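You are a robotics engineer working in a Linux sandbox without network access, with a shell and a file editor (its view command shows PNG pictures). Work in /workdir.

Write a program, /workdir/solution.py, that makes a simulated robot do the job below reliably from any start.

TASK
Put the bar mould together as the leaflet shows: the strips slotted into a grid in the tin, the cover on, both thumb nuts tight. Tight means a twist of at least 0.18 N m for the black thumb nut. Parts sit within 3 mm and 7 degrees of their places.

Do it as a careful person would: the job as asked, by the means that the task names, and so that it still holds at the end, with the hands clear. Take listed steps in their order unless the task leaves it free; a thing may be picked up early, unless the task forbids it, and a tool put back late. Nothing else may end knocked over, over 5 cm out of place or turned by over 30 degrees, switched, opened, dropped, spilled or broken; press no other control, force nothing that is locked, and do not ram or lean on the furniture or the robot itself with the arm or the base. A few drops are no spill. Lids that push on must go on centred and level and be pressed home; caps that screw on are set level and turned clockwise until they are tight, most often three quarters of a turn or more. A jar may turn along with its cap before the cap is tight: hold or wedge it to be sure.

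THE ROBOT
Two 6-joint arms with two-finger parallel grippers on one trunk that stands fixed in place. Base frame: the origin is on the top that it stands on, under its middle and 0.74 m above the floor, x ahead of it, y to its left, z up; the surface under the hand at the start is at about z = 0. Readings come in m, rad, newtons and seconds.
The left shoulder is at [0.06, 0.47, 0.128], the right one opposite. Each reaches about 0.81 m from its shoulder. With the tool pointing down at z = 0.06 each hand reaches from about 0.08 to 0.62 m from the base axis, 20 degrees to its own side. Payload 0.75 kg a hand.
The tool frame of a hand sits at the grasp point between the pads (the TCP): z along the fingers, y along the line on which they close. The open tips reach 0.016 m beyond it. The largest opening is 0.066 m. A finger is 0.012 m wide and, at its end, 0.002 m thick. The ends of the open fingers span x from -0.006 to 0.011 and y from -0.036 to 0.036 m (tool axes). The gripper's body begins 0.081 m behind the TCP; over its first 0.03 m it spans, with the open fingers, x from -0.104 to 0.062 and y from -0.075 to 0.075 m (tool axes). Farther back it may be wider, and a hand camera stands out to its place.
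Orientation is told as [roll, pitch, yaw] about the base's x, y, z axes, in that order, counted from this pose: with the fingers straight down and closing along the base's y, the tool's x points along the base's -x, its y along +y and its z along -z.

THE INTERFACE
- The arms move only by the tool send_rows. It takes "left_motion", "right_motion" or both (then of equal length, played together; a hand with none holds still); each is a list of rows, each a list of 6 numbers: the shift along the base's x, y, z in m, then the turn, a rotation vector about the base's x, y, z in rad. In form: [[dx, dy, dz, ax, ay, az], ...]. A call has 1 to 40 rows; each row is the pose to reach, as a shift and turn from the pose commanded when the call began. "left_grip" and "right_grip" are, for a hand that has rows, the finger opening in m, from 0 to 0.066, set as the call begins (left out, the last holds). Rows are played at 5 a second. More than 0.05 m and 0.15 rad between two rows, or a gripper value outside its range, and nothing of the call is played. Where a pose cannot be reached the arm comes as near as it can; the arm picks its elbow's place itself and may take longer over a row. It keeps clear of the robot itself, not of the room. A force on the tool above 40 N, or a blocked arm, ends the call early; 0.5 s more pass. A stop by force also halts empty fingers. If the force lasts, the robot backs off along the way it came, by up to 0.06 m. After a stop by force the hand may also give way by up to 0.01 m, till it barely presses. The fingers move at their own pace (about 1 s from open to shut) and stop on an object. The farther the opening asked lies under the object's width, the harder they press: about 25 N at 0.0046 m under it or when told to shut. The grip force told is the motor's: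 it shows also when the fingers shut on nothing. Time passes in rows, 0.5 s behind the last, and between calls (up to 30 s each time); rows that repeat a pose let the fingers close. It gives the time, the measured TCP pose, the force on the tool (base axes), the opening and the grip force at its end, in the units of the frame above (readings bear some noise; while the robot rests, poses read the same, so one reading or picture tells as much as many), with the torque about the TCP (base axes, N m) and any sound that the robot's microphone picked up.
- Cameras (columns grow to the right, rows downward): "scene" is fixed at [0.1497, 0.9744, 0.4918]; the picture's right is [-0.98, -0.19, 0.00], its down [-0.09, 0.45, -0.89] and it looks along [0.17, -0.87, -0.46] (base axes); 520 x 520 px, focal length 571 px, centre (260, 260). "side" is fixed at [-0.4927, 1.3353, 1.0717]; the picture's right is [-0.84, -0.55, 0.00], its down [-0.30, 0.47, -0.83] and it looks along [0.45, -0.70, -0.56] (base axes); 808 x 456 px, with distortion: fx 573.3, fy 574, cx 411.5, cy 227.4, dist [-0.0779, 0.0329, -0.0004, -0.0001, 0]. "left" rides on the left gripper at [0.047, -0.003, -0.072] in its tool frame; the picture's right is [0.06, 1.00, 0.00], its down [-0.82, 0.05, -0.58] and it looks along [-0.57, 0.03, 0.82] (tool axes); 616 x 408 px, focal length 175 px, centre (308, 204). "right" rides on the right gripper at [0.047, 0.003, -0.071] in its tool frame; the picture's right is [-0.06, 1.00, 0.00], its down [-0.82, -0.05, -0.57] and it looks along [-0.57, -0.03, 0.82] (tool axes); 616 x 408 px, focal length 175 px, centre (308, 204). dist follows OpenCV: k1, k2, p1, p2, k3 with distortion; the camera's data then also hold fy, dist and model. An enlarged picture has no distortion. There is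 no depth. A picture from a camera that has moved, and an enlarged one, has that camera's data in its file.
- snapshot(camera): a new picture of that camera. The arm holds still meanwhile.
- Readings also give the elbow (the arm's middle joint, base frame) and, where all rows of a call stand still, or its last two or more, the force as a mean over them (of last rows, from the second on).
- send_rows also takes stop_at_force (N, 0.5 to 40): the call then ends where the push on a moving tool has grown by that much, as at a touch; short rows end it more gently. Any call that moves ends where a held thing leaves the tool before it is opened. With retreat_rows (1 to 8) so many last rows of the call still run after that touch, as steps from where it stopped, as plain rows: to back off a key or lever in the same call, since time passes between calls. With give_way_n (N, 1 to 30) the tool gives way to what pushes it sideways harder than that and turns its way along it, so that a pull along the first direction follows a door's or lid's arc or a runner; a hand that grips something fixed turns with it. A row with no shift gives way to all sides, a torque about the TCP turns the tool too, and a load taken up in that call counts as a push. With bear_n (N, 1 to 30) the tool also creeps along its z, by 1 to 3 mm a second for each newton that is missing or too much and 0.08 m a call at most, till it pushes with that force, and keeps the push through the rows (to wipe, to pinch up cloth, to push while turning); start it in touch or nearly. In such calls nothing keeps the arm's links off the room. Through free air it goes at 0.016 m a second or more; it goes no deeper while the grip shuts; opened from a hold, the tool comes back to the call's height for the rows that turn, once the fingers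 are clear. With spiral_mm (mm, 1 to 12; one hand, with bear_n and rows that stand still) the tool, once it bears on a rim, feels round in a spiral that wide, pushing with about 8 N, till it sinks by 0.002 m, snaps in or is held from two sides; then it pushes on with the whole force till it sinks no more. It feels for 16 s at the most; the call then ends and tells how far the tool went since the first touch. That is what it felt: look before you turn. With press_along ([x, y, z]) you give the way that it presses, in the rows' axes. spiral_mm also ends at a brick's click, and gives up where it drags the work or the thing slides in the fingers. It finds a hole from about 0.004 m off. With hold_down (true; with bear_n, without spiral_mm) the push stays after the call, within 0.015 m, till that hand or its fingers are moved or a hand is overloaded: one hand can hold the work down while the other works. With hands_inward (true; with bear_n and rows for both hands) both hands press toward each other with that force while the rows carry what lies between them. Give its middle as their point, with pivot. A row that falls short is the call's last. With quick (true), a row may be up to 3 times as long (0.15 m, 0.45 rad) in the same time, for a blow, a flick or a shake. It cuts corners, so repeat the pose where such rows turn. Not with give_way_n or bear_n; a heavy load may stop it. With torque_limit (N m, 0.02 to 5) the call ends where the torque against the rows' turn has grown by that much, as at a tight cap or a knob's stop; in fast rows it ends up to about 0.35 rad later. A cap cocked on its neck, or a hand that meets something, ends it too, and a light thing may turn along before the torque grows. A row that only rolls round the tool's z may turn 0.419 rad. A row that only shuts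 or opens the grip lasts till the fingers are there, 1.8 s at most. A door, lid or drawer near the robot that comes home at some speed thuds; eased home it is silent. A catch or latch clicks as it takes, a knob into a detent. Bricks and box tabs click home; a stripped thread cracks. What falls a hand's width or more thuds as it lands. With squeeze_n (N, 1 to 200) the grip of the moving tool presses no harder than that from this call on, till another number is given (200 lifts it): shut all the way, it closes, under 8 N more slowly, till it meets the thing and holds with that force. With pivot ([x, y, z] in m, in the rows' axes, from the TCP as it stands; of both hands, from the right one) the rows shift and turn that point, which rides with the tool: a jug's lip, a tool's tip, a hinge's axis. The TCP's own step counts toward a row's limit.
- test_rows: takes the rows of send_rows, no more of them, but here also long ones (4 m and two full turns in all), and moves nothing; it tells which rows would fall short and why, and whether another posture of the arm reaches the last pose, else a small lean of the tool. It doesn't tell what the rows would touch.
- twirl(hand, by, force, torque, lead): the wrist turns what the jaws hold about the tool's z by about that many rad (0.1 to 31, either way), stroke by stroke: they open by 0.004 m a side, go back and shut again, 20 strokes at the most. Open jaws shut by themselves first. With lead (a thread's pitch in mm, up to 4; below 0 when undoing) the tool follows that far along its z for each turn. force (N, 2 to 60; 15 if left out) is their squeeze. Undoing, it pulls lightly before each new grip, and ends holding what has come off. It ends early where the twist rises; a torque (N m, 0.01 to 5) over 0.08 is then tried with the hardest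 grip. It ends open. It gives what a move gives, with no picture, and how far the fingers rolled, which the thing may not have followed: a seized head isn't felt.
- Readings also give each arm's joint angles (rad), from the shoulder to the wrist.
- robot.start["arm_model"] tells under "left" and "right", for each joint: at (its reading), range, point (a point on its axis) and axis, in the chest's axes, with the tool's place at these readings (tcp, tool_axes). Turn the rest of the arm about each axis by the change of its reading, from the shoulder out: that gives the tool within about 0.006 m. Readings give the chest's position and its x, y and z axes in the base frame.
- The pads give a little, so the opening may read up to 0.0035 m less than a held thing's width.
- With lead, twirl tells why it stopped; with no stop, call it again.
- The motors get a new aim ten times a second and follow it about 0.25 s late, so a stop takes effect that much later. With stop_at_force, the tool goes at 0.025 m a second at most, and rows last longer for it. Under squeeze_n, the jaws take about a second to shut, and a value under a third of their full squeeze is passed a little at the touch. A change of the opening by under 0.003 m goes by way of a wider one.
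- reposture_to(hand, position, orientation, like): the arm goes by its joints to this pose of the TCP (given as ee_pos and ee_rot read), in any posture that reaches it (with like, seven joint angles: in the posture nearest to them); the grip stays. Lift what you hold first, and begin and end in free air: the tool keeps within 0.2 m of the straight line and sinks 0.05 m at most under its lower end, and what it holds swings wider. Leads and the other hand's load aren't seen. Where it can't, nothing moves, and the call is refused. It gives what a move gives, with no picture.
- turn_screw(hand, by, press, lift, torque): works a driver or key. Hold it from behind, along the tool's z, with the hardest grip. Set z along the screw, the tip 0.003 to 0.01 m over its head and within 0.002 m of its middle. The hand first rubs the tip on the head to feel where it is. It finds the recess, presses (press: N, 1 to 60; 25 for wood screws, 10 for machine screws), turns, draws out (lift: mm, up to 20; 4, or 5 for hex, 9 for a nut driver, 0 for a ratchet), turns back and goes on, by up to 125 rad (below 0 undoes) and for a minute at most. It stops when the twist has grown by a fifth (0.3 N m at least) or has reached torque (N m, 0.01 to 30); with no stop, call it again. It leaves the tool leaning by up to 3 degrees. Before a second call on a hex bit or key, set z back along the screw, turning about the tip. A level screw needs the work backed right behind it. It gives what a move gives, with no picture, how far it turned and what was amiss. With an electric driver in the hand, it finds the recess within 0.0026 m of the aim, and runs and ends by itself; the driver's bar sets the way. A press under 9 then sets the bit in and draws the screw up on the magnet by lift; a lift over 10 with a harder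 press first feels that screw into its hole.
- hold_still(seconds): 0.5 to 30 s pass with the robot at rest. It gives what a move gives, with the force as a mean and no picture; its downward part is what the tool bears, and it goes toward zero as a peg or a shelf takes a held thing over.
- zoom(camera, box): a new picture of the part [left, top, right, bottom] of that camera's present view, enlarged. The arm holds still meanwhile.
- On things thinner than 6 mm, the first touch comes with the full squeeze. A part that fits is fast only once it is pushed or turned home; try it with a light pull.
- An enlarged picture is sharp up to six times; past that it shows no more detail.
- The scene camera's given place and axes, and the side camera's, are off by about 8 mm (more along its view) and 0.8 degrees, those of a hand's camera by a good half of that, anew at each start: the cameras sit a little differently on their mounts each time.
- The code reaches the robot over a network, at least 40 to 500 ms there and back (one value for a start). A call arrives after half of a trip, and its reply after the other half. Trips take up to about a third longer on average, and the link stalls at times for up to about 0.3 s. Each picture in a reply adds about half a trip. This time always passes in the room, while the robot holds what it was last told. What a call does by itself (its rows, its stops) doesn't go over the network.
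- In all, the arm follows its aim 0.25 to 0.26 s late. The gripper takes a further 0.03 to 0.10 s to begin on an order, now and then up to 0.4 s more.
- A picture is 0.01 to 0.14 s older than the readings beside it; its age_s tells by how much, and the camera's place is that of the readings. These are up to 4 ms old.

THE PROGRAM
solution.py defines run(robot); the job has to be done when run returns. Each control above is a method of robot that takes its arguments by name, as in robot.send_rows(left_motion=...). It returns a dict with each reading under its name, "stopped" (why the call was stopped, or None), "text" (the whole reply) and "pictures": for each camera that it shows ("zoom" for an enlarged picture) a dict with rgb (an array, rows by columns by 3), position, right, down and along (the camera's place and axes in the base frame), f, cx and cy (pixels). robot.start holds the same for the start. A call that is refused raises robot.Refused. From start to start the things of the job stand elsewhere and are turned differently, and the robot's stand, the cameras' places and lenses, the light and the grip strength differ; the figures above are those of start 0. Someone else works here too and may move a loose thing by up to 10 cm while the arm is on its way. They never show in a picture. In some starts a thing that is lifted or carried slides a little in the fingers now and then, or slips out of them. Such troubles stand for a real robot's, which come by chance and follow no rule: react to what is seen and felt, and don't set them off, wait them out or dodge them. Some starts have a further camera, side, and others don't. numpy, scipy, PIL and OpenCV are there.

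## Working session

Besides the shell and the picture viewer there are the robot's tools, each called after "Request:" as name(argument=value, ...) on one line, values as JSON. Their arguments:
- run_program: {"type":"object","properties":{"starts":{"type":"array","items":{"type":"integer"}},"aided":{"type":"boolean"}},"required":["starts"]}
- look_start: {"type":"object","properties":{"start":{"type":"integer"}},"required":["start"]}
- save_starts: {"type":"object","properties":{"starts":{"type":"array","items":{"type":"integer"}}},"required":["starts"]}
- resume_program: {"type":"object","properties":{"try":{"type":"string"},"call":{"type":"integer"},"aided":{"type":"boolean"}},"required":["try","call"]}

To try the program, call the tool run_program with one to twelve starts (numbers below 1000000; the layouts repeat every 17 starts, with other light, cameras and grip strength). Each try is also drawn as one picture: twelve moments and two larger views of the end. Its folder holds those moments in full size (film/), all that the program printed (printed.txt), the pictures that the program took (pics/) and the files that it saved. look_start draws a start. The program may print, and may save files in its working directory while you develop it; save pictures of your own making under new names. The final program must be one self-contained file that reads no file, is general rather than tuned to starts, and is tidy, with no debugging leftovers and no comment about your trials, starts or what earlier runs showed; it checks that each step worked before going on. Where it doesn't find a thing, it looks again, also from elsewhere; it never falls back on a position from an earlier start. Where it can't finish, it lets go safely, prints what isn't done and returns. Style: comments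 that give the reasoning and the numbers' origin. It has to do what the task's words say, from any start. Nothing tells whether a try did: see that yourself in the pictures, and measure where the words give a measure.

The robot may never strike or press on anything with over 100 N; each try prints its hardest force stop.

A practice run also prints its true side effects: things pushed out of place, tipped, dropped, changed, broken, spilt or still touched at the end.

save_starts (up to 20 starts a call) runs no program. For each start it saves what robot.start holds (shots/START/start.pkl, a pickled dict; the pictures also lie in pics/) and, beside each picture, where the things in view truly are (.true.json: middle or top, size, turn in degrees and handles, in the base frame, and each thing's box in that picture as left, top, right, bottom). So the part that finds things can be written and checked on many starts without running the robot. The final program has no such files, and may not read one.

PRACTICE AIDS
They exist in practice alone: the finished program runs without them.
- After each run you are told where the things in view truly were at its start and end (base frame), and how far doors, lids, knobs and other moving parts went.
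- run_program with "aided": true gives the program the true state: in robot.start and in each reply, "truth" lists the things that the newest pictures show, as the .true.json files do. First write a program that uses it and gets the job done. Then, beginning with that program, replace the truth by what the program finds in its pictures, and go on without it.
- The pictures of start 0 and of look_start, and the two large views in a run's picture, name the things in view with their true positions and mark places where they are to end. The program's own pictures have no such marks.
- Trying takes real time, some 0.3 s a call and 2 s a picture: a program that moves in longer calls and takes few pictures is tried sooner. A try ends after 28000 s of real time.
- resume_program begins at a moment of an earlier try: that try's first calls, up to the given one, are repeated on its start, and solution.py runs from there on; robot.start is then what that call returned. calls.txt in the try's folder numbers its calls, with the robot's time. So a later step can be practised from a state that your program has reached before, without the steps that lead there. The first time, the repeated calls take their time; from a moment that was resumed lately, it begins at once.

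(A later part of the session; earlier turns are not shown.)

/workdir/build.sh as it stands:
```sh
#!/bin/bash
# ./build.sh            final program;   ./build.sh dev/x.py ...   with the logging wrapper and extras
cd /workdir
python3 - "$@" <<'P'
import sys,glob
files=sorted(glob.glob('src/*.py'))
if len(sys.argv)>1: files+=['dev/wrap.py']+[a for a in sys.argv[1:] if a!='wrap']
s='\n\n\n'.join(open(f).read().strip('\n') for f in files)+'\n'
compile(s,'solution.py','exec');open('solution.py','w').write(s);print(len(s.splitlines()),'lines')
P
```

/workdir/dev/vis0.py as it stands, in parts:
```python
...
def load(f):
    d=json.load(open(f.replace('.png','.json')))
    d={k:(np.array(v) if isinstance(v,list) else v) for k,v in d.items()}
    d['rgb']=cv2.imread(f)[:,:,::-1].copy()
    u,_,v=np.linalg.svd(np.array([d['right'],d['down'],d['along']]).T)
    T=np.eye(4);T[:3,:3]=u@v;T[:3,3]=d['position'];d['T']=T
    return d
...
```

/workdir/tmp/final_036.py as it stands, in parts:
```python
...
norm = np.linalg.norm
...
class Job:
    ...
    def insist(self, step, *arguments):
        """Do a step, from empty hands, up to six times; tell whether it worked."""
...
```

Request:
run_program(starts=[513,514,515,516,517,518,519,522,523,524,525,526])

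```text
start 513: the program ran to its end; ended at 1058 s after 620 calls; force stops 0; side effects: none; picture: runs/036_start513/film.png
truly, at the start (base frame, m): long slotted strip middle [0.241, 0.4, 0.019], turned -90.0 degrees; long slotted strip middle [0.277, 0.4, 0.019], turned -90.0 degrees; long slotted strip middle [0.313, 0.4, 0.019], turned -90.0 degrees; short slotted strip middle [0.349, 0.4, 0.019], turned -90.0 degrees; short slotted strip middle [0.385, 0.4, 0.019], turned -90.0 degrees; short slotted strip middle [0.421, 0.4, 0.019], turned -90.0 degrees; short slotted strip middle [0.457, 0.4, 0.019], turned -90.0 degrees; short slotted strip middle [0.493, 0.4, 0.019], turned -90.0 degrees; bar mould cover middle [0.243, -0.135, 0.016], turned -14.0 degrees; black thumb nut middle [0.194, 0.134, 0.008], turned 177.0 degrees; black thumb nut middle [0.457, -0.128, 0.008], turned 77.0 degrees; thin guide pillar middle [0.437, -0.37, 0.054], turned -90.0 degrees; dark punch middle [0.367, -0.37, 0.032], turned -90.0 degrees; thick guide pillar middle [0.437, -0.31, 0.054], turned -90.0 degrees; brass stop pin middle [0.302, -0.37, 0.019], turned -90.0 degrees; dark punch middle [0.367, -0.31, 0.032], turned -90.0 degrees
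truly, at the end (base frame, m): long slotted strip middle [0.336, 0.134, 0.025], turned -90.0 degrees; long slotted strip middle [0.368, 0.134, 0.025], turned -90.0 degrees; long slotted strip middle [0.4, 0.134, 0.025], turned -90.0 degrees; short slotted strip middle [0.367, 0.07, 0.025], turned 0.0 degrees; short slotted strip middle [0.367, 0.102, 0.025], turned 0.0 degrees; short slotted strip middle [0.367, 0.134, 0.025], turned 0.0 degrees; short slotted strip middle [0.368, 0.167, 0.025], turned 0.0 degrees; short slotted strip middle [0.368, 0.198, 0.025], turned 0.0 degrees; bar mould cover middle [0.368, 0.135, 0.058], turned 90.0 degrees; black thumb nut middle [0.368, 0.248, 0.052], turned -168.0 degrees; black thumb nut middle [0.368, 0.02, 0.052], turned 171.0 degrees; dark punch middle [0.367, -0.37, 0.032], turned -90.0 degrees; brass stop pin middle [0.302, -0.37, 0.019], turned -90.0 degrees; round die middle [0.247, -0.465, 0.014], turned -90.0 degrees; dark punch middle [0.367, -0.31, 0.032], turned -90.0 degrees; thin guide pillar middle [0.437, -0.37, 0.054], turned -90.0 degrees
strip 1 is in its place
strip 2 is in its place
strip 3 is in its place
strip 4 is in its place
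strip 5 is in its place
strip 6 is in its place
strip 7 is in its place
strip 8 is in its place
the cover is in its place
thumb nut 1 is in its place
thumb nut 2 is in its place
thumb nut 1 is tight
thumb nut 2 is tight

start 514: the program ran to its end; ended at 1106 s after 560 calls; force stops 0; side effects: none; picture: runs/036_start514/film.png
truly, at the start (base frame, m): long slotted strip middle [0.241, 0.4, 0.019], turned -90.0 degrees; long slotted strip middle [0.277, 0.4, 0.019], turned -90.0 degrees; long slotted strip middle [0.313, 0.4, 0.019], turned -90.0 degrees; short slotted strip middle [0.349, 0.4, 0.019], turned -90.0 degrees; short slotted strip middle [0.385, 0.4, 0.019], turned -90.0 degrees; short slotted strip middle [0.421, 0.4, 0.019], turned -90.0 degrees; short slotted strip middle [0.457, 0.4, 0.019], turned -90.0 degrees; short slotted strip middle [0.493, 0.4, 0.019], turned -90.0 degrees; bar mould cover middle [0.363, -0.156, 0.016], turned 3.0 degrees; black thumb nut middle [0.489, 0.234, 0.008], turned 169.0 degrees; black thumb nut middle [0.422, -0.024, 0.008], turned -166.0 degrees; bar mould tin middle [0.367, 0.135, 0.032], turned -90.0 degrees; dark punch middle [0.367, -0.31, 0.032], turned -90.0 degrees; brass stop pin middle [0.302, -0.31, 0.019], turned -90.0 degrees; leaflet middle [0.629, 0.119, 0.133], turned -88.0 degrees; thick guide pillar middle [0.437, -0.31, 0.054], turned -90.0 degrees
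truly, at the end (base frame, m): long slotted strip middle [0.335, 0.134, 0.025], turned -90.0 degrees; long slotted strip middle [0.367, 0.134, 0.025], turned -90.0 degrees; long slotted strip middle [0.4, 0.134, 0.025], turned -90.0 degrees; short slotted strip middle [0.367, 0.07, 0.025], turned 0.0 degrees; short slotted strip middle [0.368, 0.102, 0.025], turned 0.0 degrees; short slotted strip middle [0.367, 0.134, 0.025], turned 0.0 degrees; short slotted strip middle [0.368, 0.167, 0.025], turned 0.0 degrees; short slotted strip middle [0.368, 0.198, 0.025], turned 0.0 degrees; bar mould cover middle [0.367, 0.134, 0.058], turned 89.0 degrees; black thumb nut middle [0.368, 0.249, 0.052], turned -102.0 degrees; black thumb nut middle [0.367, 0.021, 0.052], turned -107.0 degrees; dark punch middle [0.367, -0.37, 0.032], turned -90.0 degrees; brass stop pin middle [0.302, -0.37, 0.019], turned -90.0 degrees; round die middle [0.247, -0.465, 0.014], turned -90.0 degrees; dark punch middle [0.367, -0.31, 0.032], turned -90.0 degrees; thin guide pillar middle [0.437, -0.37, 0.054], turned -90.0 degrees
strip 1 is in its place
strip 2 is in its place
strip 3 is in its place
strip 4 is in its place
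strip 5 is in its place
strip 6 is in its place
strip 7 is in its place
strip 8 is in its place
the cover is in its place
thumb nut 1 is in its place
thumb nut 2 is in its place
thumb nut 1 is tight
thumb nut 2 is tight

start 515: the program ran to its end; ended at 2056 s after 914 calls; force stops 0; side effects: none; picture: runs/036_start515/film.png
truly, at the start (base frame, m): long slotted strip middle [0.241, 0.4, 0.019], turned -90.0 degrees; long slotted strip middle [0.277, 0.4, 0.019], turned -90.0 degrees; long slotted strip middle [0.313, 0.4, 0.019], turned -90.0 degrees; short slotted strip middle [0.349, 0.4, 0.019], turned -90.0 degrees; short slotted strip middle [0.385, 0.4, 0.019], turned -90.0 degrees; short slotted strip middle [0.421, 0.4, 0.019], turned -90.0 degrees; short slotted strip middle [0.457, 0.4, 0.019], turned -90.0 degrees; short slotted strip middle [0.493, 0.4, 0.019], turned -90.0 degrees; bar mould cover middle [0.201, -0.153, 0.016], turned 157.0 degrees; black thumb nut middle [0.14, 0.346, 0.008], turned -3.0 degrees; black thumb nut middle [0.228, 0.026, 0.008], turned -42.0 degrees; thin guide pillar middle [0.437, -0.37, 0.054], turned -90.0 degrees; dark punch middle [0.367, -0.37, 0.032], turned -90.0 degrees; thick guide pillar middle [0.437, -0.31, 0.054], turned -90.0 degrees; brass stop pin middle [0.302, -0.37, 0.019], turned -90.0 degrees; dark punch middle [0.367, -0.31, 0.032], turned -90.0 degrees
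truly, at the end (base frame, m): long slotted strip middle [0.336, 0.134, 0.025], turned -90.0 degrees; long slotted strip middle [0.368, 0.134, 0.025], turned -90.0 degrees; long slotted strip middle [0.4, 0.134, 0.025], turned -90.0 degrees; short slotted strip middle [0.368, 0.069, 0.025], turned 0.0 degrees; short slotted strip middle [0.368, 0.102, 0.025], turned 0.0 degrees; short slotted strip middle [0.368, 0.133, 0.025], turned 0.0 degrees; short slotted strip middle [0.367, 0.166, 0.025], turned 0.0 degrees; short slotted strip middle [0.367, 0.198, 0.025], turned 0.0 degrees; bar mould cover middle [0.368, 0.133, 0.058], turned 90.0 degrees; black thumb nut middle [0.368, 0.02, 0.052], turned -163.0 degrees; black thumb nut middle [0.368, 0.248, 0.052], turned -37.0 degrees; dark punch middle [0.367, -0.37, 0.032], turned -90.0 degrees; brass stop pin middle [0.302, -0.37, 0.019], turned -90.0 degrees; dark punch middle [0.367, -0.31, 0.032], turned -90.0 degrees; thin guide pillar middle [0.437, -0.37, 0.054], turned -90.0 degrees; round die middle [0.247, -0.465, 0.014], turned -90.0 degrees
strip 1 is in its place
strip 2 is in its place
strip 3 is in its place
strip 4 is in its place
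strip 5 is in its place
strip 6 is in its place
strip 7 is in its place
strip 8 is in its place
the cover is in its place
thumb nut 1 is in its place
Trouble: thumb nut 2 was not found
Trouble: thumb nut 2 was not found
Trouble: thumb nut 2 was not found
thumb nut 2 is in its place
thumb nut 1 is tight
thumb nut 2 is tight

start 516: the program ran to its end; ended at 970 s after 581 calls; force stops 0; side effects: none; picture: runs/036_start516/film.png
truly, at the start (base frame, m): long slotted strip middle [0.241, 0.4, 0.019], turned -90.0 degrees; long slotted strip middle [0.277, 0.4, 0.019], turned -90.0 degrees; long slotted strip middle [0.313, 0.4, 0.019], turned -90.0 degrees; short slotted strip middle [0.349, 0.4, 0.019], turned -90.0 degrees; short slotted strip middle [0.385, 0.4, 0.019], turned -90.0 degrees; short slotted strip middle [0.421, 0.4, 0.019], turned -90.0 degrees; short slotted strip middle [0.457, 0.4, 0.019], turned -90.0 degrees; short slotted strip middle [0.493, 0.4, 0.019], turned -90.0 degrees; bar mould cover middle [0.37, -0.169, 0.016], turned -2.0 degrees; black thumb nut middle [0.161, 0.049, 0.008], turned 12.0 degrees; black thumb nut middle [0.444, -0.035, 0.008], turned 174.0 degrees; thin guide pillar middle [0.437, -0.37, 0.054], turned -90.0 degrees; dark punch middle [0.367, -0.37, 0.032], turned -90.0 degrees; thick guide pillar middle [0.437, -0.31, 0.054], turned -90.0 degrees; brass stop pin middle [0.302, -0.37, 0.019], turned -90.0 degrees; dark punch middle [0.367, -0.31, 0.032], turned -90.0 degrees
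truly, at the end (base frame, m): long slotted strip middle [0.336, 0.134, 0.025], turned -90.0 degrees; long slotted strip middle [0.368, 0.134, 0.025], turned -90.0 degrees; long slotted strip middle [0.4, 0.134, 0.025], turned -90.0 degrees; short slotted strip middle [0.367, 0.07, 0.025], turned 0.0 degrees; short slotted strip middle [0.368, 0.102, 0.025], turned 0.0 degrees; short slotted strip middle [0.368, 0.133, 0.025], turned 0.0 degrees; short slotted strip middle [0.368, 0.166, 0.025], turned 0.0 degrees; short slotted strip middle [0.368, 0.198, 0.025], turned 0.0 degrees; bar mould cover middle [0.368, 0.133, 0.058], turned -90.0 degrees; black thumb nut middle [0.368, 0.248, 0.052], turned 57.0 degrees; black thumb nut middle [0.368, 0.02, 0.052], turned -121.0 degrees; dark punch middle [0.367, -0.37, 0.032], turned -90.0 degrees; brass stop pin middle [0.302, -0.37, 0.019], turned -90.0 degrees; round die middle [0.247, -0.465, 0.014], turned -90.0 degrees; dark punch middle [0.367, -0.31, 0.032], turned -90.0 degrees; thin guide pillar middle [0.437, -0.37, 0.054], turned -90.0 degrees
strip 1 is in its place
strip 2 is in its place
strip 3 is in its place
strip 4 is in its place
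strip 5 is in its place
strip 6 is in its place
strip 7 is in its place
strip 8 is in its place
the cover is in its place
thumb nut 1 is in its place
thumb nut 2 is in its place
thumb nut 1 is tight
thumb nut 2 is tight

start 517: the program ran to its end; ended at 1174 s after 634 calls; force stops 0; side effects: none; picture: runs/036_start517/film.png
truly, at the start (base frame, m): long slotted strip middle [0.241, 0.4, 0.019], turned -90.0 degrees; long slotted strip middle [0.277, 0.4, 0.019], turned -90.0 degrees; long slotted strip middle [0.313, 0.4, 0.019], turned -90.0 degrees; short slotted strip middle [0.349, 0.4, 0.019], turned -90.0 degrees; short slotted strip middle [0.385, 0.4, 0.019], turned -90.0 degrees; short slotted strip middle [0.421, 0.4, 0.019], turned -90.0 degrees; short slotted strip middle [0.457, 0.4, 0.019], turned -90.0 degrees; short slotted strip middle [0.493, 0.4, 0.019], turned -90.0 degrees; bar mould cover middle [0.442, -0.158, 0.016], turned 12.0 degrees; black thumb nut middle [0.036, 0.265, 0.008], turned 164.0 degrees; black thumb nut middle [0.233, 0.185, 0.008], turned 3.0 degrees; bar mould tin middle [0.367, 0.135, 0.032], turned -90.0 degrees; dark punch middle [0.367, -0.31, 0.032], turned -90.0 degrees; brass stop pin middle [0.302, -0.31, 0.019], turned -90.0 degrees; thick guide pillar middle [0.437, -0.31, 0.054], turned -90.0 degrees; leaflet middle [0.625, 0.219, 0.133], turned -89.0 degrees
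truly, at the end (base frame, m): long slotted strip middle [0.335, 0.134, 0.025], turned -90.0 degrees; long slotted strip middle [0.367, 0.134, 0.025], turned -90.0 degrees; long slotted strip middle [0.4, 0.134, 0.025], turned -90.0 degrees; short slotted strip middle [0.367, 0.07, 0.025], turned 0.0 degrees; short slotted strip middle [0.367, 0.102, 0.025], turned 1.0 degrees; short slotted strip middle [0.367, 0.134, 0.025], turned 0.0 degrees; short slotted strip middle [0.368, 0.166, 0.025], turned 0.0 degrees; short slotted strip middle [0.367, 0.198, 0.025], turned 0.0 degrees; bar mould cover middle [0.367, 0.135, 0.058], turned 90.0 degrees; black thumb nut middle [0.368, 0.021, 0.052], turned -116.0 degrees; black thumb nut middle [0.368, 0.249, 0.052], turned 9.0 degrees; dark punch middle [0.367, -0.37, 0.032], turned -90.0 degrees; brass stop pin middle [0.302, -0.37, 0.019], turned -90.0 degrees; round die middle [0.247, -0.465, 0.014], turned -90.0 degrees; dark punch middle [0.367, -0.31, 0.032], turned -90.0 degrees; thin guide pillar middle [0.437, -0.37, 0.054], turned -90.0 degrees
strip 1 is in its place
strip 2 is in its place
strip 3 is in its place
strip 4 is in its place
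strip 5 is in its place
strip 6 is in its place
strip 7 is in its place
strip 8 is in its place
Trouble: the cover is not where it was
the cover is in its place
thumb nut 1 is in its place
thumb nut 2 is in its place
thumb nut 1 is tight
thumb nut 2 is tight

start 518: the program ran to its end; ended at 991 s after 601 calls; force stops 0; side effects: none; picture: runs/036_start518/film.png
truly, at the start (base frame, m): long slotted strip middle [0.241, 0.45, 0.019], turned -90.0 degrees; long slotted strip middle [0.277, 0.45, 0.019], turned -90.0 degrees; long slotted strip middle [0.313, 0.45, 0.019], turned -90.0 degrees; short slotted strip middle [0.349, 0.45, 0.019], turned -90.0 degrees; short slotted strip middle [0.385, 0.45, 0.019], turned -90.0 degrees; short slotted strip middle [0.421, 0.45, 0.019], turned -90.0 degrees; short slotted strip middle [0.457, 0.45, 0.019], turned -90.0 degrees; short slotted strip middle [0.493, 0.45, 0.019], turned -90.0 degrees; bar mould cover middle [0.253, -0.098, 0.016], turned -139.0 degrees; black thumb nut middle [0.241, 0.21, 0.008], turned 69.0 degrees; black thumb nut middle [0.481, 0.179, 0.008], turned -52.0 degrees; bar mould tin middle [0.367, 0.185, 0.032], turned -90.0 degrees; dark punch middle [0.367, -0.26, 0.032], turned -90.0 degrees; brass stop pin middle [0.302, -0.26, 0.019], turned -90.0 degrees; thick guide pillar middle [0.437, -0.26, 0.054], turned -90.0 degrees; dark punch middle [0.367, -0.32, 0.032], turned -90.0 degrees
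truly, at the end (base frame, m): long slotted strip middle [0.335, 0.185, 0.025], turned -90.0 degrees; long slotted strip middle [0.367, 0.185, 0.025], turned -91.0 degrees; long slotted strip middle [0.399, 0.184, 0.025], turned -90.0 degrees; short slotted strip middle [0.366, 0.121, 0.025], turned 0.0 degrees; short slotted strip middle [0.366, 0.153, 0.025], turned 0.0 degrees; short slotted strip middle [0.367, 0.184, 0.025], turned 0.0 degrees; short slotted strip middle [0.368, 0.216, 0.025], turned 180.0 degrees; short slotted strip middle [0.368, 0.249, 0.025], turned 180.0 degrees; bar mould cover middle [0.367, 0.186, 0.058], turned -91.0 degrees; black thumb nut middle [0.366, 0.071, 0.052], turned 95.0 degrees; black thumb nut middle [0.368, 0.299, 0.052], turned 73.0 degrees; dark punch middle [0.367, -0.32, 0.032], turned -90.0 degrees; round die middle [0.247, -0.415, 0.014], turned -90.0 degrees; round die middle [0.247, -0.47, 0.014], turned -90.0 degrees; brass stop pin middle [0.302, -0.32, 0.019], turned -90.0 degrees; thin guide pillar middle [0.437, -0.32, 0.054], turned -90.0 degrees
strip 1 is in its place
strip 2 is in its place
strip 3 is in its place
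strip 4 is in its place
strip 5 is in its place
strip 6 is in its place
strip 7 is in its place
strip 8 is in its place
Trouble: stopped in row 1 (right hand): the held thing left the tool; the commanded pose is now the measured one
the cover is in its place
thumb nut 1 is in its place
thumb nut 2 is in its place
thumb nut 1 is tight
thumb nut 2 is tight

start 519: the program ran to its end; ended at 1447 s after 673 calls; force stops 0; side effects: none; picture: runs/036_start519/film.png
truly, at the start (base frame, m): long slotted strip middle [0.241, 0.4, 0.019], turned -90.0 degrees; long slotted strip middle [0.277, 0.4, 0.019], turned -90.0 degrees; long slotted strip middle [0.313, 0.4, 0.019], turned -90.0 degrees; short slotted strip middle [0.349, 0.4, 0.019], turned -90.0 degrees; short slotted strip middle [0.385, 0.4, 0.019], turned -90.0 degrees; short slotted strip middle [0.421, 0.4, 0.019], turned -90.0 degrees; short slotted strip middle [0.457, 0.4, 0.019], turned -90.0 degrees; short slotted strip middle [0.493, 0.4, 0.019], turned -90.0 degrees; bar mould cover middle [0.248, -0.127, 0.016], turned 163.0 degrees; black thumb nut middle [0.471, 0.087, 0.008], turned -81.0 degrees; black thumb nut middle [0.241, 0.103, 0.008], turned -29.0 degrees; thin guide pillar middle [0.437, -0.37, 0.054], turned -90.0 degrees; dark punch middle [0.367, -0.37, 0.032], turned -90.0 degrees; thick guide pillar middle [0.437, -0.31, 0.054], turned -90.0 degrees; brass stop pin middle [0.302, -0.37, 0.019], turned -90.0 degrees; dark punch middle [0.367, -0.31, 0.032], turned -90.0 degrees
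truly, at the end (base frame, m): long slotted strip middle [0.336, 0.134, 0.025], turned -90.0 degrees; long slotted strip middle [0.367, 0.134, 0.025], turned -90.0 degrees; long slotted strip middle [0.4, 0.134, 0.025], turned -90.0 degrees; short slotted strip middle [0.368, 0.069, 0.025], turned 0.0 degrees; short slotted strip middle [0.368, 0.101, 0.025], turned 0.0 degrees; short slotted strip middle [0.368, 0.133, 0.025], turned 0.0 degrees; short slotted strip middle [0.368, 0.166, 0.025], turned 0.0 degrees; short slotted strip middle [0.368, 0.198, 0.025], turned 0.0 degrees; bar mould cover middle [0.367, 0.134, 0.058], turned 90.0 degrees; black thumb nut middle [0.367, 0.02, 0.052], turned -117.0 degrees; black thumb nut middle [0.368, 0.248, 0.052], turned -28.0 degrees; dark punch middle [0.367, -0.37, 0.032], turned -90.0 degrees; brass stop pin middle [0.302, -0.37, 0.019], turned -90.0 degrees; dark punch middle [0.367, -0.31, 0.032], turned -90.0 degrees; thin guide pillar middle [0.437, -0.37, 0.054], turned -90.0 degrees; round die middle [0.247, -0.465, 0.014], turned -90.0 degrees
strip 1 is in its place
strip 2 is in its place
strip 3 is in its place
strip 4 is in its place
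strip 5 is in its place
strip 6 is in its place
strip 7 is in its place
strip 8 is in its place
Trouble: the cover is not where it was
the cover is in its place
thumb nut 1 is in its place
Trouble: thumb nut 2 does not go in
thumb nut 2 is in its place
thumb nut 1 is tight
thumb nut 2 is tight

start 522: the program ran to its end; ended at 973 s after 588 calls; force stops 0; side effects: none; picture: runs/036_start522/film.png
truly, at the start (base frame, m): long slotted strip middle [0.241, 0.4, 0.019], turned -90.0 degrees; long slotted strip middle [0.277, 0.4, 0.019], turned -90.0 degrees; long slotted strip middle [0.313, 0.4, 0.019], turned -90.0 degrees; short slotted strip middle [0.349, 0.4, 0.019], turned -90.0 degrees; short slotted strip middle [0.385, 0.4, 0.019], turned -90.0 degrees; short slotted strip middle [0.421, 0.4, 0.019], turned -90.0 degrees; short slotted strip middle [0.457, 0.4, 0.019], turned -90.0 degrees; short slotted strip middle [0.493, 0.4, 0.019], turned -90.0 degrees; bar mould cover middle [0.227, -0.112, 0.016], turned 166.0 degrees; black thumb nut middle [0.177, 0.087, 0.008], turned -34.0 degrees; black thumb nut middle [0.483, 0.074, 0.008], turned -150.0 degrees; thin guide pillar middle [0.437, -0.37, 0.054], turned -90.0 degrees; dark punch middle [0.367, -0.37, 0.032], turned -90.0 degrees; thick guide pillar middle [0.437, -0.31, 0.054], turned -90.0 degrees; brass stop pin middle [0.302, -0.37, 0.019], turned -90.0 degrees; dark punch middle [0.367, -0.31, 0.032], turned -90.0 degrees
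truly, at the end (base frame, m): long slotted strip middle [0.335, 0.135, 0.025], turned -90.0 degrees; long slotted strip middle [0.367, 0.135, 0.025], turned -90.0 degrees; long slotted strip middle [0.399, 0.135, 0.025], turned -90.0 degrees; short slotted strip middle [0.367, 0.071, 0.025], turned -1.0 degrees; short slotted strip middle [0.367, 0.103, 0.025], turned 0.0 degrees; short slotted strip middle [0.367, 0.135, 0.025], turned 0.0 degrees; short slotted strip middle [0.367, 0.166, 0.025], turned 0.0 degrees; short slotted strip middle [0.367, 0.2, 0.025], turned 0.0 degrees; bar mould cover middle [0.367, 0.134, 0.058], turned 89.0 degrees; black thumb nut middle [0.368, 0.249, 0.052], turned -32.0 degrees; black thumb nut middle [0.367, 0.021, 0.052], turned 25.0 degrees; dark punch middle [0.367, -0.37, 0.032], turned -90.0 degrees; brass stop pin middle [0.302, -0.37, 0.019], turned -90.0 degrees; round die middle [0.247, -0.465, 0.014], turned -90.0 degrees; dark punch middle [0.367, -0.31, 0.032], turned -90.0 degrees; thin guide pillar middle [0.437, -0.37, 0.054], turned -90.0 degrees
strip 1 is in its place
strip 2 is in its place
strip 3 is in its place
strip 4 is in its place
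strip 5 is in its place
strip 6 is in its place
strip 7 is in its place
strip 8 is in its place
the cover is in its place
thumb nut 1 is in its place
thumb nut 2 is in its place
thumb nut 1 is tight
thumb nut 2 is tight

start 523: the program ran to its end; ended at 1008 s after 592 calls; force stops 0; side effects: none; picture: runs/036_start523/film.png
truly, at the start (base frame, m): long slotted strip middle [0.241, 0.4, 0.019], turned -90.0 degrees; long slotted strip middle [0.277, 0.4, 0.019], turned -90.0 degrees; long slotted strip middle [0.313, 0.4, 0.019], turned -90.0 degrees; short slotted strip middle [0.349, 0.4, 0.019], turned -90.0 degrees; short slotted strip middle [0.385, 0.4, 0.019], turned -90.0 degrees; short slotted strip middle [0.421, 0.4, 0.019], turned -90.0 degrees; short slotted strip middle [0.457, 0.4, 0.019], turned -90.0 degrees; short slotted strip middle [0.493, 0.4, 0.019], turned -90.0 degrees; bar mould cover middle [0.439, -0.163, 0.016], turned 6.0 degrees; black thumb nut middle [0.342, -0.039, 0.008], turned 98.0 degrees; black thumb nut middle [0.155, 0.289, 0.008], turned -148.0 degrees; thin guide pillar middle [0.437, -0.37, 0.054], turned -90.0 degrees; dark punch middle [0.367, -0.37, 0.032], turned -90.0 degrees; thick guide pillar middle [0.437, -0.31, 0.054], turned -90.0 degrees; brass stop pin middle [0.302, -0.37, 0.019], turned -90.0 degrees; dark punch middle [0.367, -0.31, 0.032], turned -90.0 degrees
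truly, at the end (base frame, m): long slotted strip middle [0.335, 0.135, 0.025], turned -90.0 degrees; long slotted strip middle [0.367, 0.135, 0.025], turned -90.0 degrees; long slotted strip middle [0.399, 0.135, 0.025], turned -90.0 degrees; short slotted strip middle [0.366, 0.071, 0.025], turned 0.0 degrees; short slotted strip middle [0.367, 0.103, 0.025], turned 0.0 degrees; short slotted strip middle [0.367, 0.135, 0.025], turned 0.0 degrees; short slotted strip middle [0.367, 0.167, 0.025], turned 0.0 degrees; short slotted strip middle [0.367, 0.2, 0.025], turned 0.0 degrees; bar mould cover middle [0.368, 0.135, 0.058], turned 90.0 degrees; black thumb nut middle [0.368, 0.249, 0.052], turned -13.0 degrees; black thumb nut middle [0.366, 0.021, 0.052], turned -118.0 degrees; dark punch middle [0.367, -0.37, 0.032], turned -90.0 degrees; brass stop pin middle [0.302, -0.37, 0.019], turned -90.0 degrees; round die middle [0.247, -0.465, 0.014], turned -90.0 degrees; dark punch middle [0.367, -0.31, 0.032], turned -90.0 degrees; thin guide pillar middle [0.437, -0.37, 0.054], turned -90.0 degrees
strip 1 is in its place
strip 2 is in its place
strip 3 is in its place
strip 4 is in its place
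strip 5 is in its place
strip 6 is in its place
strip 7 is in its place
strip 8 is in its place
the cover is in its place
thumb nut 1 is in its place
thumb nut 2 is in its place
thumb nut 1 is tight
thumb nut 2 is tight

start 524: the program ran to its end; ended at 1119 s after 692 calls; force stops 0; side effects: none; picture: runs/036_start524/film.png
truly, at the start (base frame, m): long slotted strip middle [0.191, 0.4, 0.019], turned -90.0 degrees; long slotted strip middle [0.227, 0.4, 0.019], turned -90.0 degrees; long slotted strip middle [0.263, 0.4, 0.019], turned -90.0 degrees; short slotted strip middle [0.299, 0.4, 0.019], turned -90.0 degrees; short slotted strip middle [0.335, 0.4, 0.019], turned -90.0 degrees; short slotted strip middle [0.371, 0.4, 0.019], turned -90.0 degrees; short slotted strip middle [0.407, 0.4, 0.019], turned -90.0 degrees; short slotted strip middle [0.443, 0.4, 0.019], turned -90.0 degrees; bar mould cover middle [0.232, -0.081, 0.016], turned -179.0 degrees; black thumb nut middle [0.282, -0.195, 0.008], turned -56.0 degrees; black thumb nut middle [0.103, 0.153, 0.008], turned 23.0 degrees; thin guide pillar middle [0.387, -0.37, 0.054], turned -90.0 degrees; dark punch middle [0.317, -0.37, 0.032], turned -90.0 degrees; thick guide pillar middle [0.387, -0.31, 0.054], turned -90.0 degrees; silver stripper bar middle [0.402, -0.595, 0.016], turned -90.0 degrees; blue punch plate middle [0.462, -0.595, 0.017], turned -90.0 degrees
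truly, at the end (base frame, m): long slotted strip middle [0.286, 0.134, 0.025], turned 90.0 degrees; long slotted strip middle [0.318, 0.134, 0.025], turned -90.0 degrees; long slotted strip middle [0.35, 0.134, 0.025], turned -90.0 degrees; short slotted strip middle [0.318, 0.071, 0.025], turned 0.0 degrees; short slotted strip middle [0.318, 0.103, 0.025], turned 0.0 degrees; short slotted strip middle [0.318, 0.134, 0.025], turned 0.0 degrees; short slotted strip middle [0.318, 0.166, 0.025], turned 0.0 degrees; short slotted strip middle [0.319, 0.198, 0.025], turned 0.0 degrees; bar mould cover middle [0.318, 0.135, 0.058], turned 90.0 degrees; black thumb nut middle [0.318, 0.02, 0.052], turned -9.0 degrees; black thumb nut middle [0.318, 0.248, 0.052], turned -5.0 degrees; dark punch middle [0.317, -0.37, 0.032], turned -90.0 degrees; thin guide pillar middle [0.387, -0.37, 0.054], turned -90.0 degrees; dark punch middle [0.317, -0.31, 0.032], turned -90.0 degrees; brass stop pin middle [0.252, -0.37, 0.019], turned -90.0 degrees; thick guide pillar middle [0.387, -0.31, 0.054], turned -90.0 degrees
strip 1 is in its place
strip 2 is in its place
strip 3 is in its place
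strip 4 is in its place
strip 5 is in its place
strip 6 is in its place
strip 7 is in its place
strip 8 is in its place
Trouble: the cover is not where it was
the cover is in its place
thumb nut 1 is in its place
Trouble: thumb nut 2 does not go in
thumb nut 2 is in its place
thumb nut 1 is tight
thumb nut 2 is tight

start 525: the program ran to its end; ended at 1078 s after 559 calls; force stops 0; side effects: none; picture: runs/036_start525/film.png
truly, at the start (base frame, m): long slotted strip middle [0.241, 0.4, 0.019], turned -90.0 degrees; long slotted strip middle [0.277, 0.4, 0.019], turned -90.0 degrees; long slotted strip middle [0.313, 0.4, 0.019], turned -90.0 degrees; short slotted strip middle [0.349, 0.4, 0.019], turned -90.0 degrees; short slotted strip middle [0.385, 0.4, 0.019], turned -90.0 degrees; short slotted strip middle [0.421, 0.4, 0.019], turned -90.0 degrees; short slotted strip middle [0.457, 0.4, 0.019], turned -90.0 degrees; short slotted strip middle [0.493, 0.4, 0.019], turned -90.0 degrees; bar mould cover middle [0.346, -0.134, 0.016], turned 161.0 degrees; black thumb nut middle [0.199, 0.044, 0.008], turned -2.0 degrees; black thumb nut middle [0.142, 0.242, 0.008], turned 25.0 degrees; thin guide pillar middle [0.437, -0.37, 0.054], turned -90.0 degrees; dark punch middle [0.367, -0.37, 0.032], turned -90.0 degrees; thick guide pillar middle [0.437, -0.31, 0.054], turned -90.0 degrees; brass stop pin middle [0.302, -0.37, 0.019], turned -90.0 degrees; dark punch middle [0.367, -0.31, 0.032], turned -90.0 degrees
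truly, at the end (base frame, m): long slotted strip middle [0.336, 0.134, 0.025], turned -90.0 degrees; long slotted strip middle [0.368, 0.134, 0.025], turned -90.0 degrees; long slotted strip middle [0.4, 0.134, 0.025], turned -90.0 degrees; short slotted strip middle [0.368, 0.069, 0.025], turned 0.0 degrees; short slotted strip middle [0.368, 0.102, 0.025], turned 0.0 degrees; short slotted strip middle [0.368, 0.133, 0.025], turned 0.0 degrees; short slotted strip middle [0.369, 0.165, 0.025], turned 0.0 degrees; short slotted strip middle [0.368, 0.198, 0.025], turned 0.0 degrees; bar mould cover middle [0.367, 0.135, 0.058], turned 90.0 degrees; black thumb nut middle [0.368, 0.248, 0.052], turned 10.0 degrees; black thumb nut middle [0.368, 0.02, 0.052], turned 75.0 degrees; dark punch middle [0.367, -0.37, 0.032], turned -90.0 degrees; brass stop pin middle [0.302, -0.37, 0.019], turned -90.0 degrees; thin guide pillar middle [0.437, -0.37, 0.054], turned -90.0 degrees; dark punch middle [0.367, -0.31, 0.032], turned -90.0 degrees; round die middle [0.247, -0.465, 0.014], turned -90.0 degrees
strip 1 is in its place
strip 2 is in its place
strip 3 is in its place
strip 4 is in its place
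strip 5 is in its place
strip 6 is in its place
strip 7 is in its place
strip 8 is in its place
the cover is in its place
thumb nut 1 is in its place
thumb nut 2 is in its place
thumb nut 1 is tight
thumb nut 2 is tight

start 526: the program ran to its end; ended at 1049 s after 575 calls; force stops 0; side effects: none; picture: runs/036_start526/film.png
truly, at the start (base frame, m): long slotted strip middle [0.241, 0.4, 0.019], turned -90.0 degrees; long slotted strip middle [0.277, 0.4, 0.019], turned -90.0 degrees; long slotted strip middle [0.313, 0.4, 0.019], turned -90.0 degrees; short slotted strip middle [0.349, 0.4, 0.019], turned -90.0 degrees; short slotted strip middle [0.385, 0.4, 0.019], turned -90.0 degrees; short slotted strip middle [0.421, 0.4, 0.019], turned -90.0 degrees; short slotted strip middle [0.457, 0.4, 0.019], turned -90.0 degrees; short slotted strip middle [0.493, 0.4, 0.019], turned -90.0 degrees; bar mould cover middle [0.389, -0.147, 0.016], turned 2.0 degrees; black thumb nut middle [0.231, -0.019, 0.008], turned 92.0 degrees; black thumb nut middle [0.217, 0.198, 0.008], turned 89.0 degrees; thin guide pillar middle [0.437, -0.37, 0.054], turned -90.0 degrees; dark punch middle [0.367, -0.37, 0.032], turned -90.0 degrees; thick guide pillar middle [0.437, -0.31, 0.054], turned -90.0 degrees; brass stop pin middle [0.302, -0.37, 0.019], turned -90.0 degrees; dark punch middle [0.367, -0.31, 0.032], turned -90.0 degrees
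truly, at the end (base frame, m): long slotted strip middle [0.336, 0.134, 0.025], turned -90.0 degrees; long slotted strip middle [0.368, 0.134, 0.025], turned -90.0 degrees; long slotted strip middle [0.4, 0.134, 0.025], turned -90.0 degrees; short slotted strip middle [0.368, 0.07, 0.025], turned 0.0 degrees; short slotted strip middle [0.368, 0.103, 0.025], turned 0.0 degrees; short slotted strip middle [0.368, 0.134, 0.025], turned 0.0 degrees; short slotted strip middle [0.368, 0.166, 0.025], turned 0.0 degrees; short slotted strip middle [0.368, 0.198, 0.025], turned 0.0 degrees; bar mould cover middle [0.369, 0.133, 0.058], turned -90.0 degrees; black thumb nut middle [0.368, 0.248, 0.052], turned 109.0 degrees; black thumb nut middle [0.367, 0.02, 0.052], turned 88.0 degrees; dark punch middle [0.367, -0.37, 0.032], turned -90.0 degrees; brass stop pin middle [0.302, -0.37, 0.019], turned -90.0 degrees; round die middle [0.247, -0.465, 0.014], turned -90.0 degrees; dark punch middle [0.367, -0.31, 0.032], turned -90.0 degrees; thin guide pillar middle [0.437, -0.37, 0.054], turned -90.0 degrees
strip 1 is in its place
strip 2 is in its place
strip 3 is in its place
strip 4 is in its place
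strip 5 is in its place
strip 6 is in its place
strip 7 is in its place
strip 8 is in its place
the cover is in its place
thumb nut 1 is in its place
thumb nut 2 is in its place
thumb nut 1 is tight
thumb nut 2 is tight
```

```bash
cd /workdir; cat > dev/nuts.py <<'E'
def experiment(robot):
    job=Job(robot);job.insist(job.set_up)
    print([job.insist(job.seat,p) for p in (job.cover,*job.nuts)])
E
./build.sh wrap dev/nuts.py; python3 - <<'E'
import glob,json,numpy as np,cv2
fs=sorted(glob.glob('/workdir/runs/036_start515/pics/*_zoom.json'),key=lambda f:int(f.split('/')[-1].split('_')[0]))
N=np.array([.14,.346,.01]);out=[]
for f in fs:
    d=json.load(open(f));R=np.array([d['right'],d['down'],d['along']]);p=R@(N-d['position'])
    u=p[:2]/p[2]*d['f']+[d['cx'],d['cy']]
    if int(f.split('/')[-1].split('_')[0])>430 and d['position'][2]>.25 and np.linalg.norm(N[:2]-d['position'][:2])<.1: out.append((f,np.round(d['position'],3),u.round()))
print(len(out))
for o in out[:3]+out[-6:]: print(o[0][-13:],*o[1:])
ims=[cv2.resize(cv2.imread(o[0].replace('json','png')),None,fx=.75,fy=.75) for o in (out[0],out[-1])]
cv2.imwrite('/workdir/tmp/o.png',np.hstack(ims))
E
```

```text
1692 lines
5
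518_zoom.json [0.182 0.301 0.293] [282.  43.]
609_zoom.json [0.178 0.298 0.292] [291.  40.]
696_zoom.json [0.179 0.3   0.292] [289.  44.]
518_zoom.json [0.182 0.301 0.293] [282.  43.]
609_zoom.json [0.178 0.298 0.292] [291.  40.]
696_zoom.json [0.179 0.3   0.292] [289.  44.]
786_zoom.json [0.181 0.302 0.291] [285.  46.]
792_zoom.json [0.17  0.316 0.294] [299.  65.]
```

View /workdir/tmp/o.png

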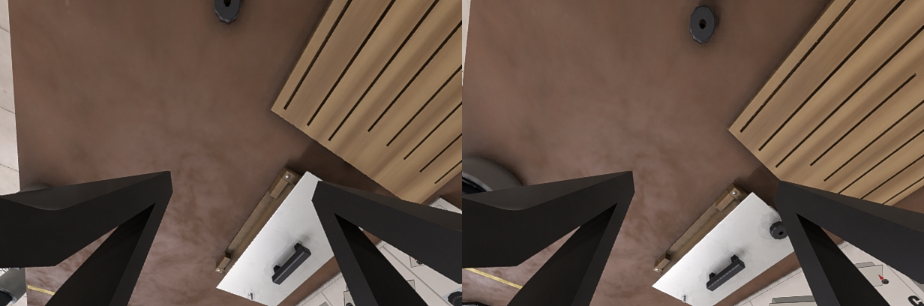

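```bash
cd /workdir && cat build.sh && ls src dev tmp | head -100 && wc -l src/* && cat dev/nuts.py
```

```text
#!/bin/bash
# ./build.sh            final program;   ./build.sh dev/x.py ...   with the logging wrapper and extras
cd /workdir
python3 - "$@" <<'P'
import sys,glob
files=sorted(glob.glob('src/*.py'))
if len(sys.argv)>1: files+=['dev/wrap.py']+[a for a in sys.argv[1:] if a!='wrap']
s='\n\n\n'.join(open(f).read().strip('\n') for f in files)+'\n'
compile(s,'solution.py','exec');open('solution.py','w').write(s);print(len(s.splitlines()),'lines')
P
dev:
aid.py
d2.py
drop.py
e10.py
e11.py
e12.py
e13.py
e14.py
e4.py
e5.py
e6.py
e7.py
e8.py
e9.py
ex1.py
ex2.py
ex3.py
ex_base.py
kin0.py
lib.py
nuts.py
reach.py
resume.py
tq.py
unf.py
vis0.py
wrap.py

src:
10_base.py
20_parts.py
30_edges.py
35_shapes.py
40_belief.py
50_arm.py
60_table.py
65_loose.py
70_job.py

tmp:
a.png
a.py
all.pkl
b.png
before.py
c1.py
c2.pkl
c2.py
c3.py
crop.py
d1.py
d2.py
d3.py
d4.py
e.py
ed.py
f1.py
final_036.py
heldstat.py
j1.py
j2.py
j3.py
j4.py
j5.py
j6.py
lib.py
m.png
m1.py
m2.py
mast.py
n1.py
n2.py
n3.py
n4.py
n5.py
n6.py
nutdata.pkl
o.png
p.py
r1.py
rollstat.py
s1.py
s2.py
s3.py
s4.py
s5.py
src_022
src_024
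src_025
src_031
src_033
src_036
striptest.py
survey.pkl
t.py
t1.py
t2.py
tq.py
   97 src/10_base.py
   18 src/20_parts.py
  238 src/30_edges.py
   75 src/35_shapes.py
   91 src/40_belief.py
  366 src/50_arm.py
  161 src/60_table.py
  116 src/65_loose.py
  397 src/70_job.py
 1559 total
def experiment(robot):
    job=Job(robot);job.insist(job.set_up)
    print([job.insist(job.seat,p) for p in (job.cover,*job.nuts)])
```

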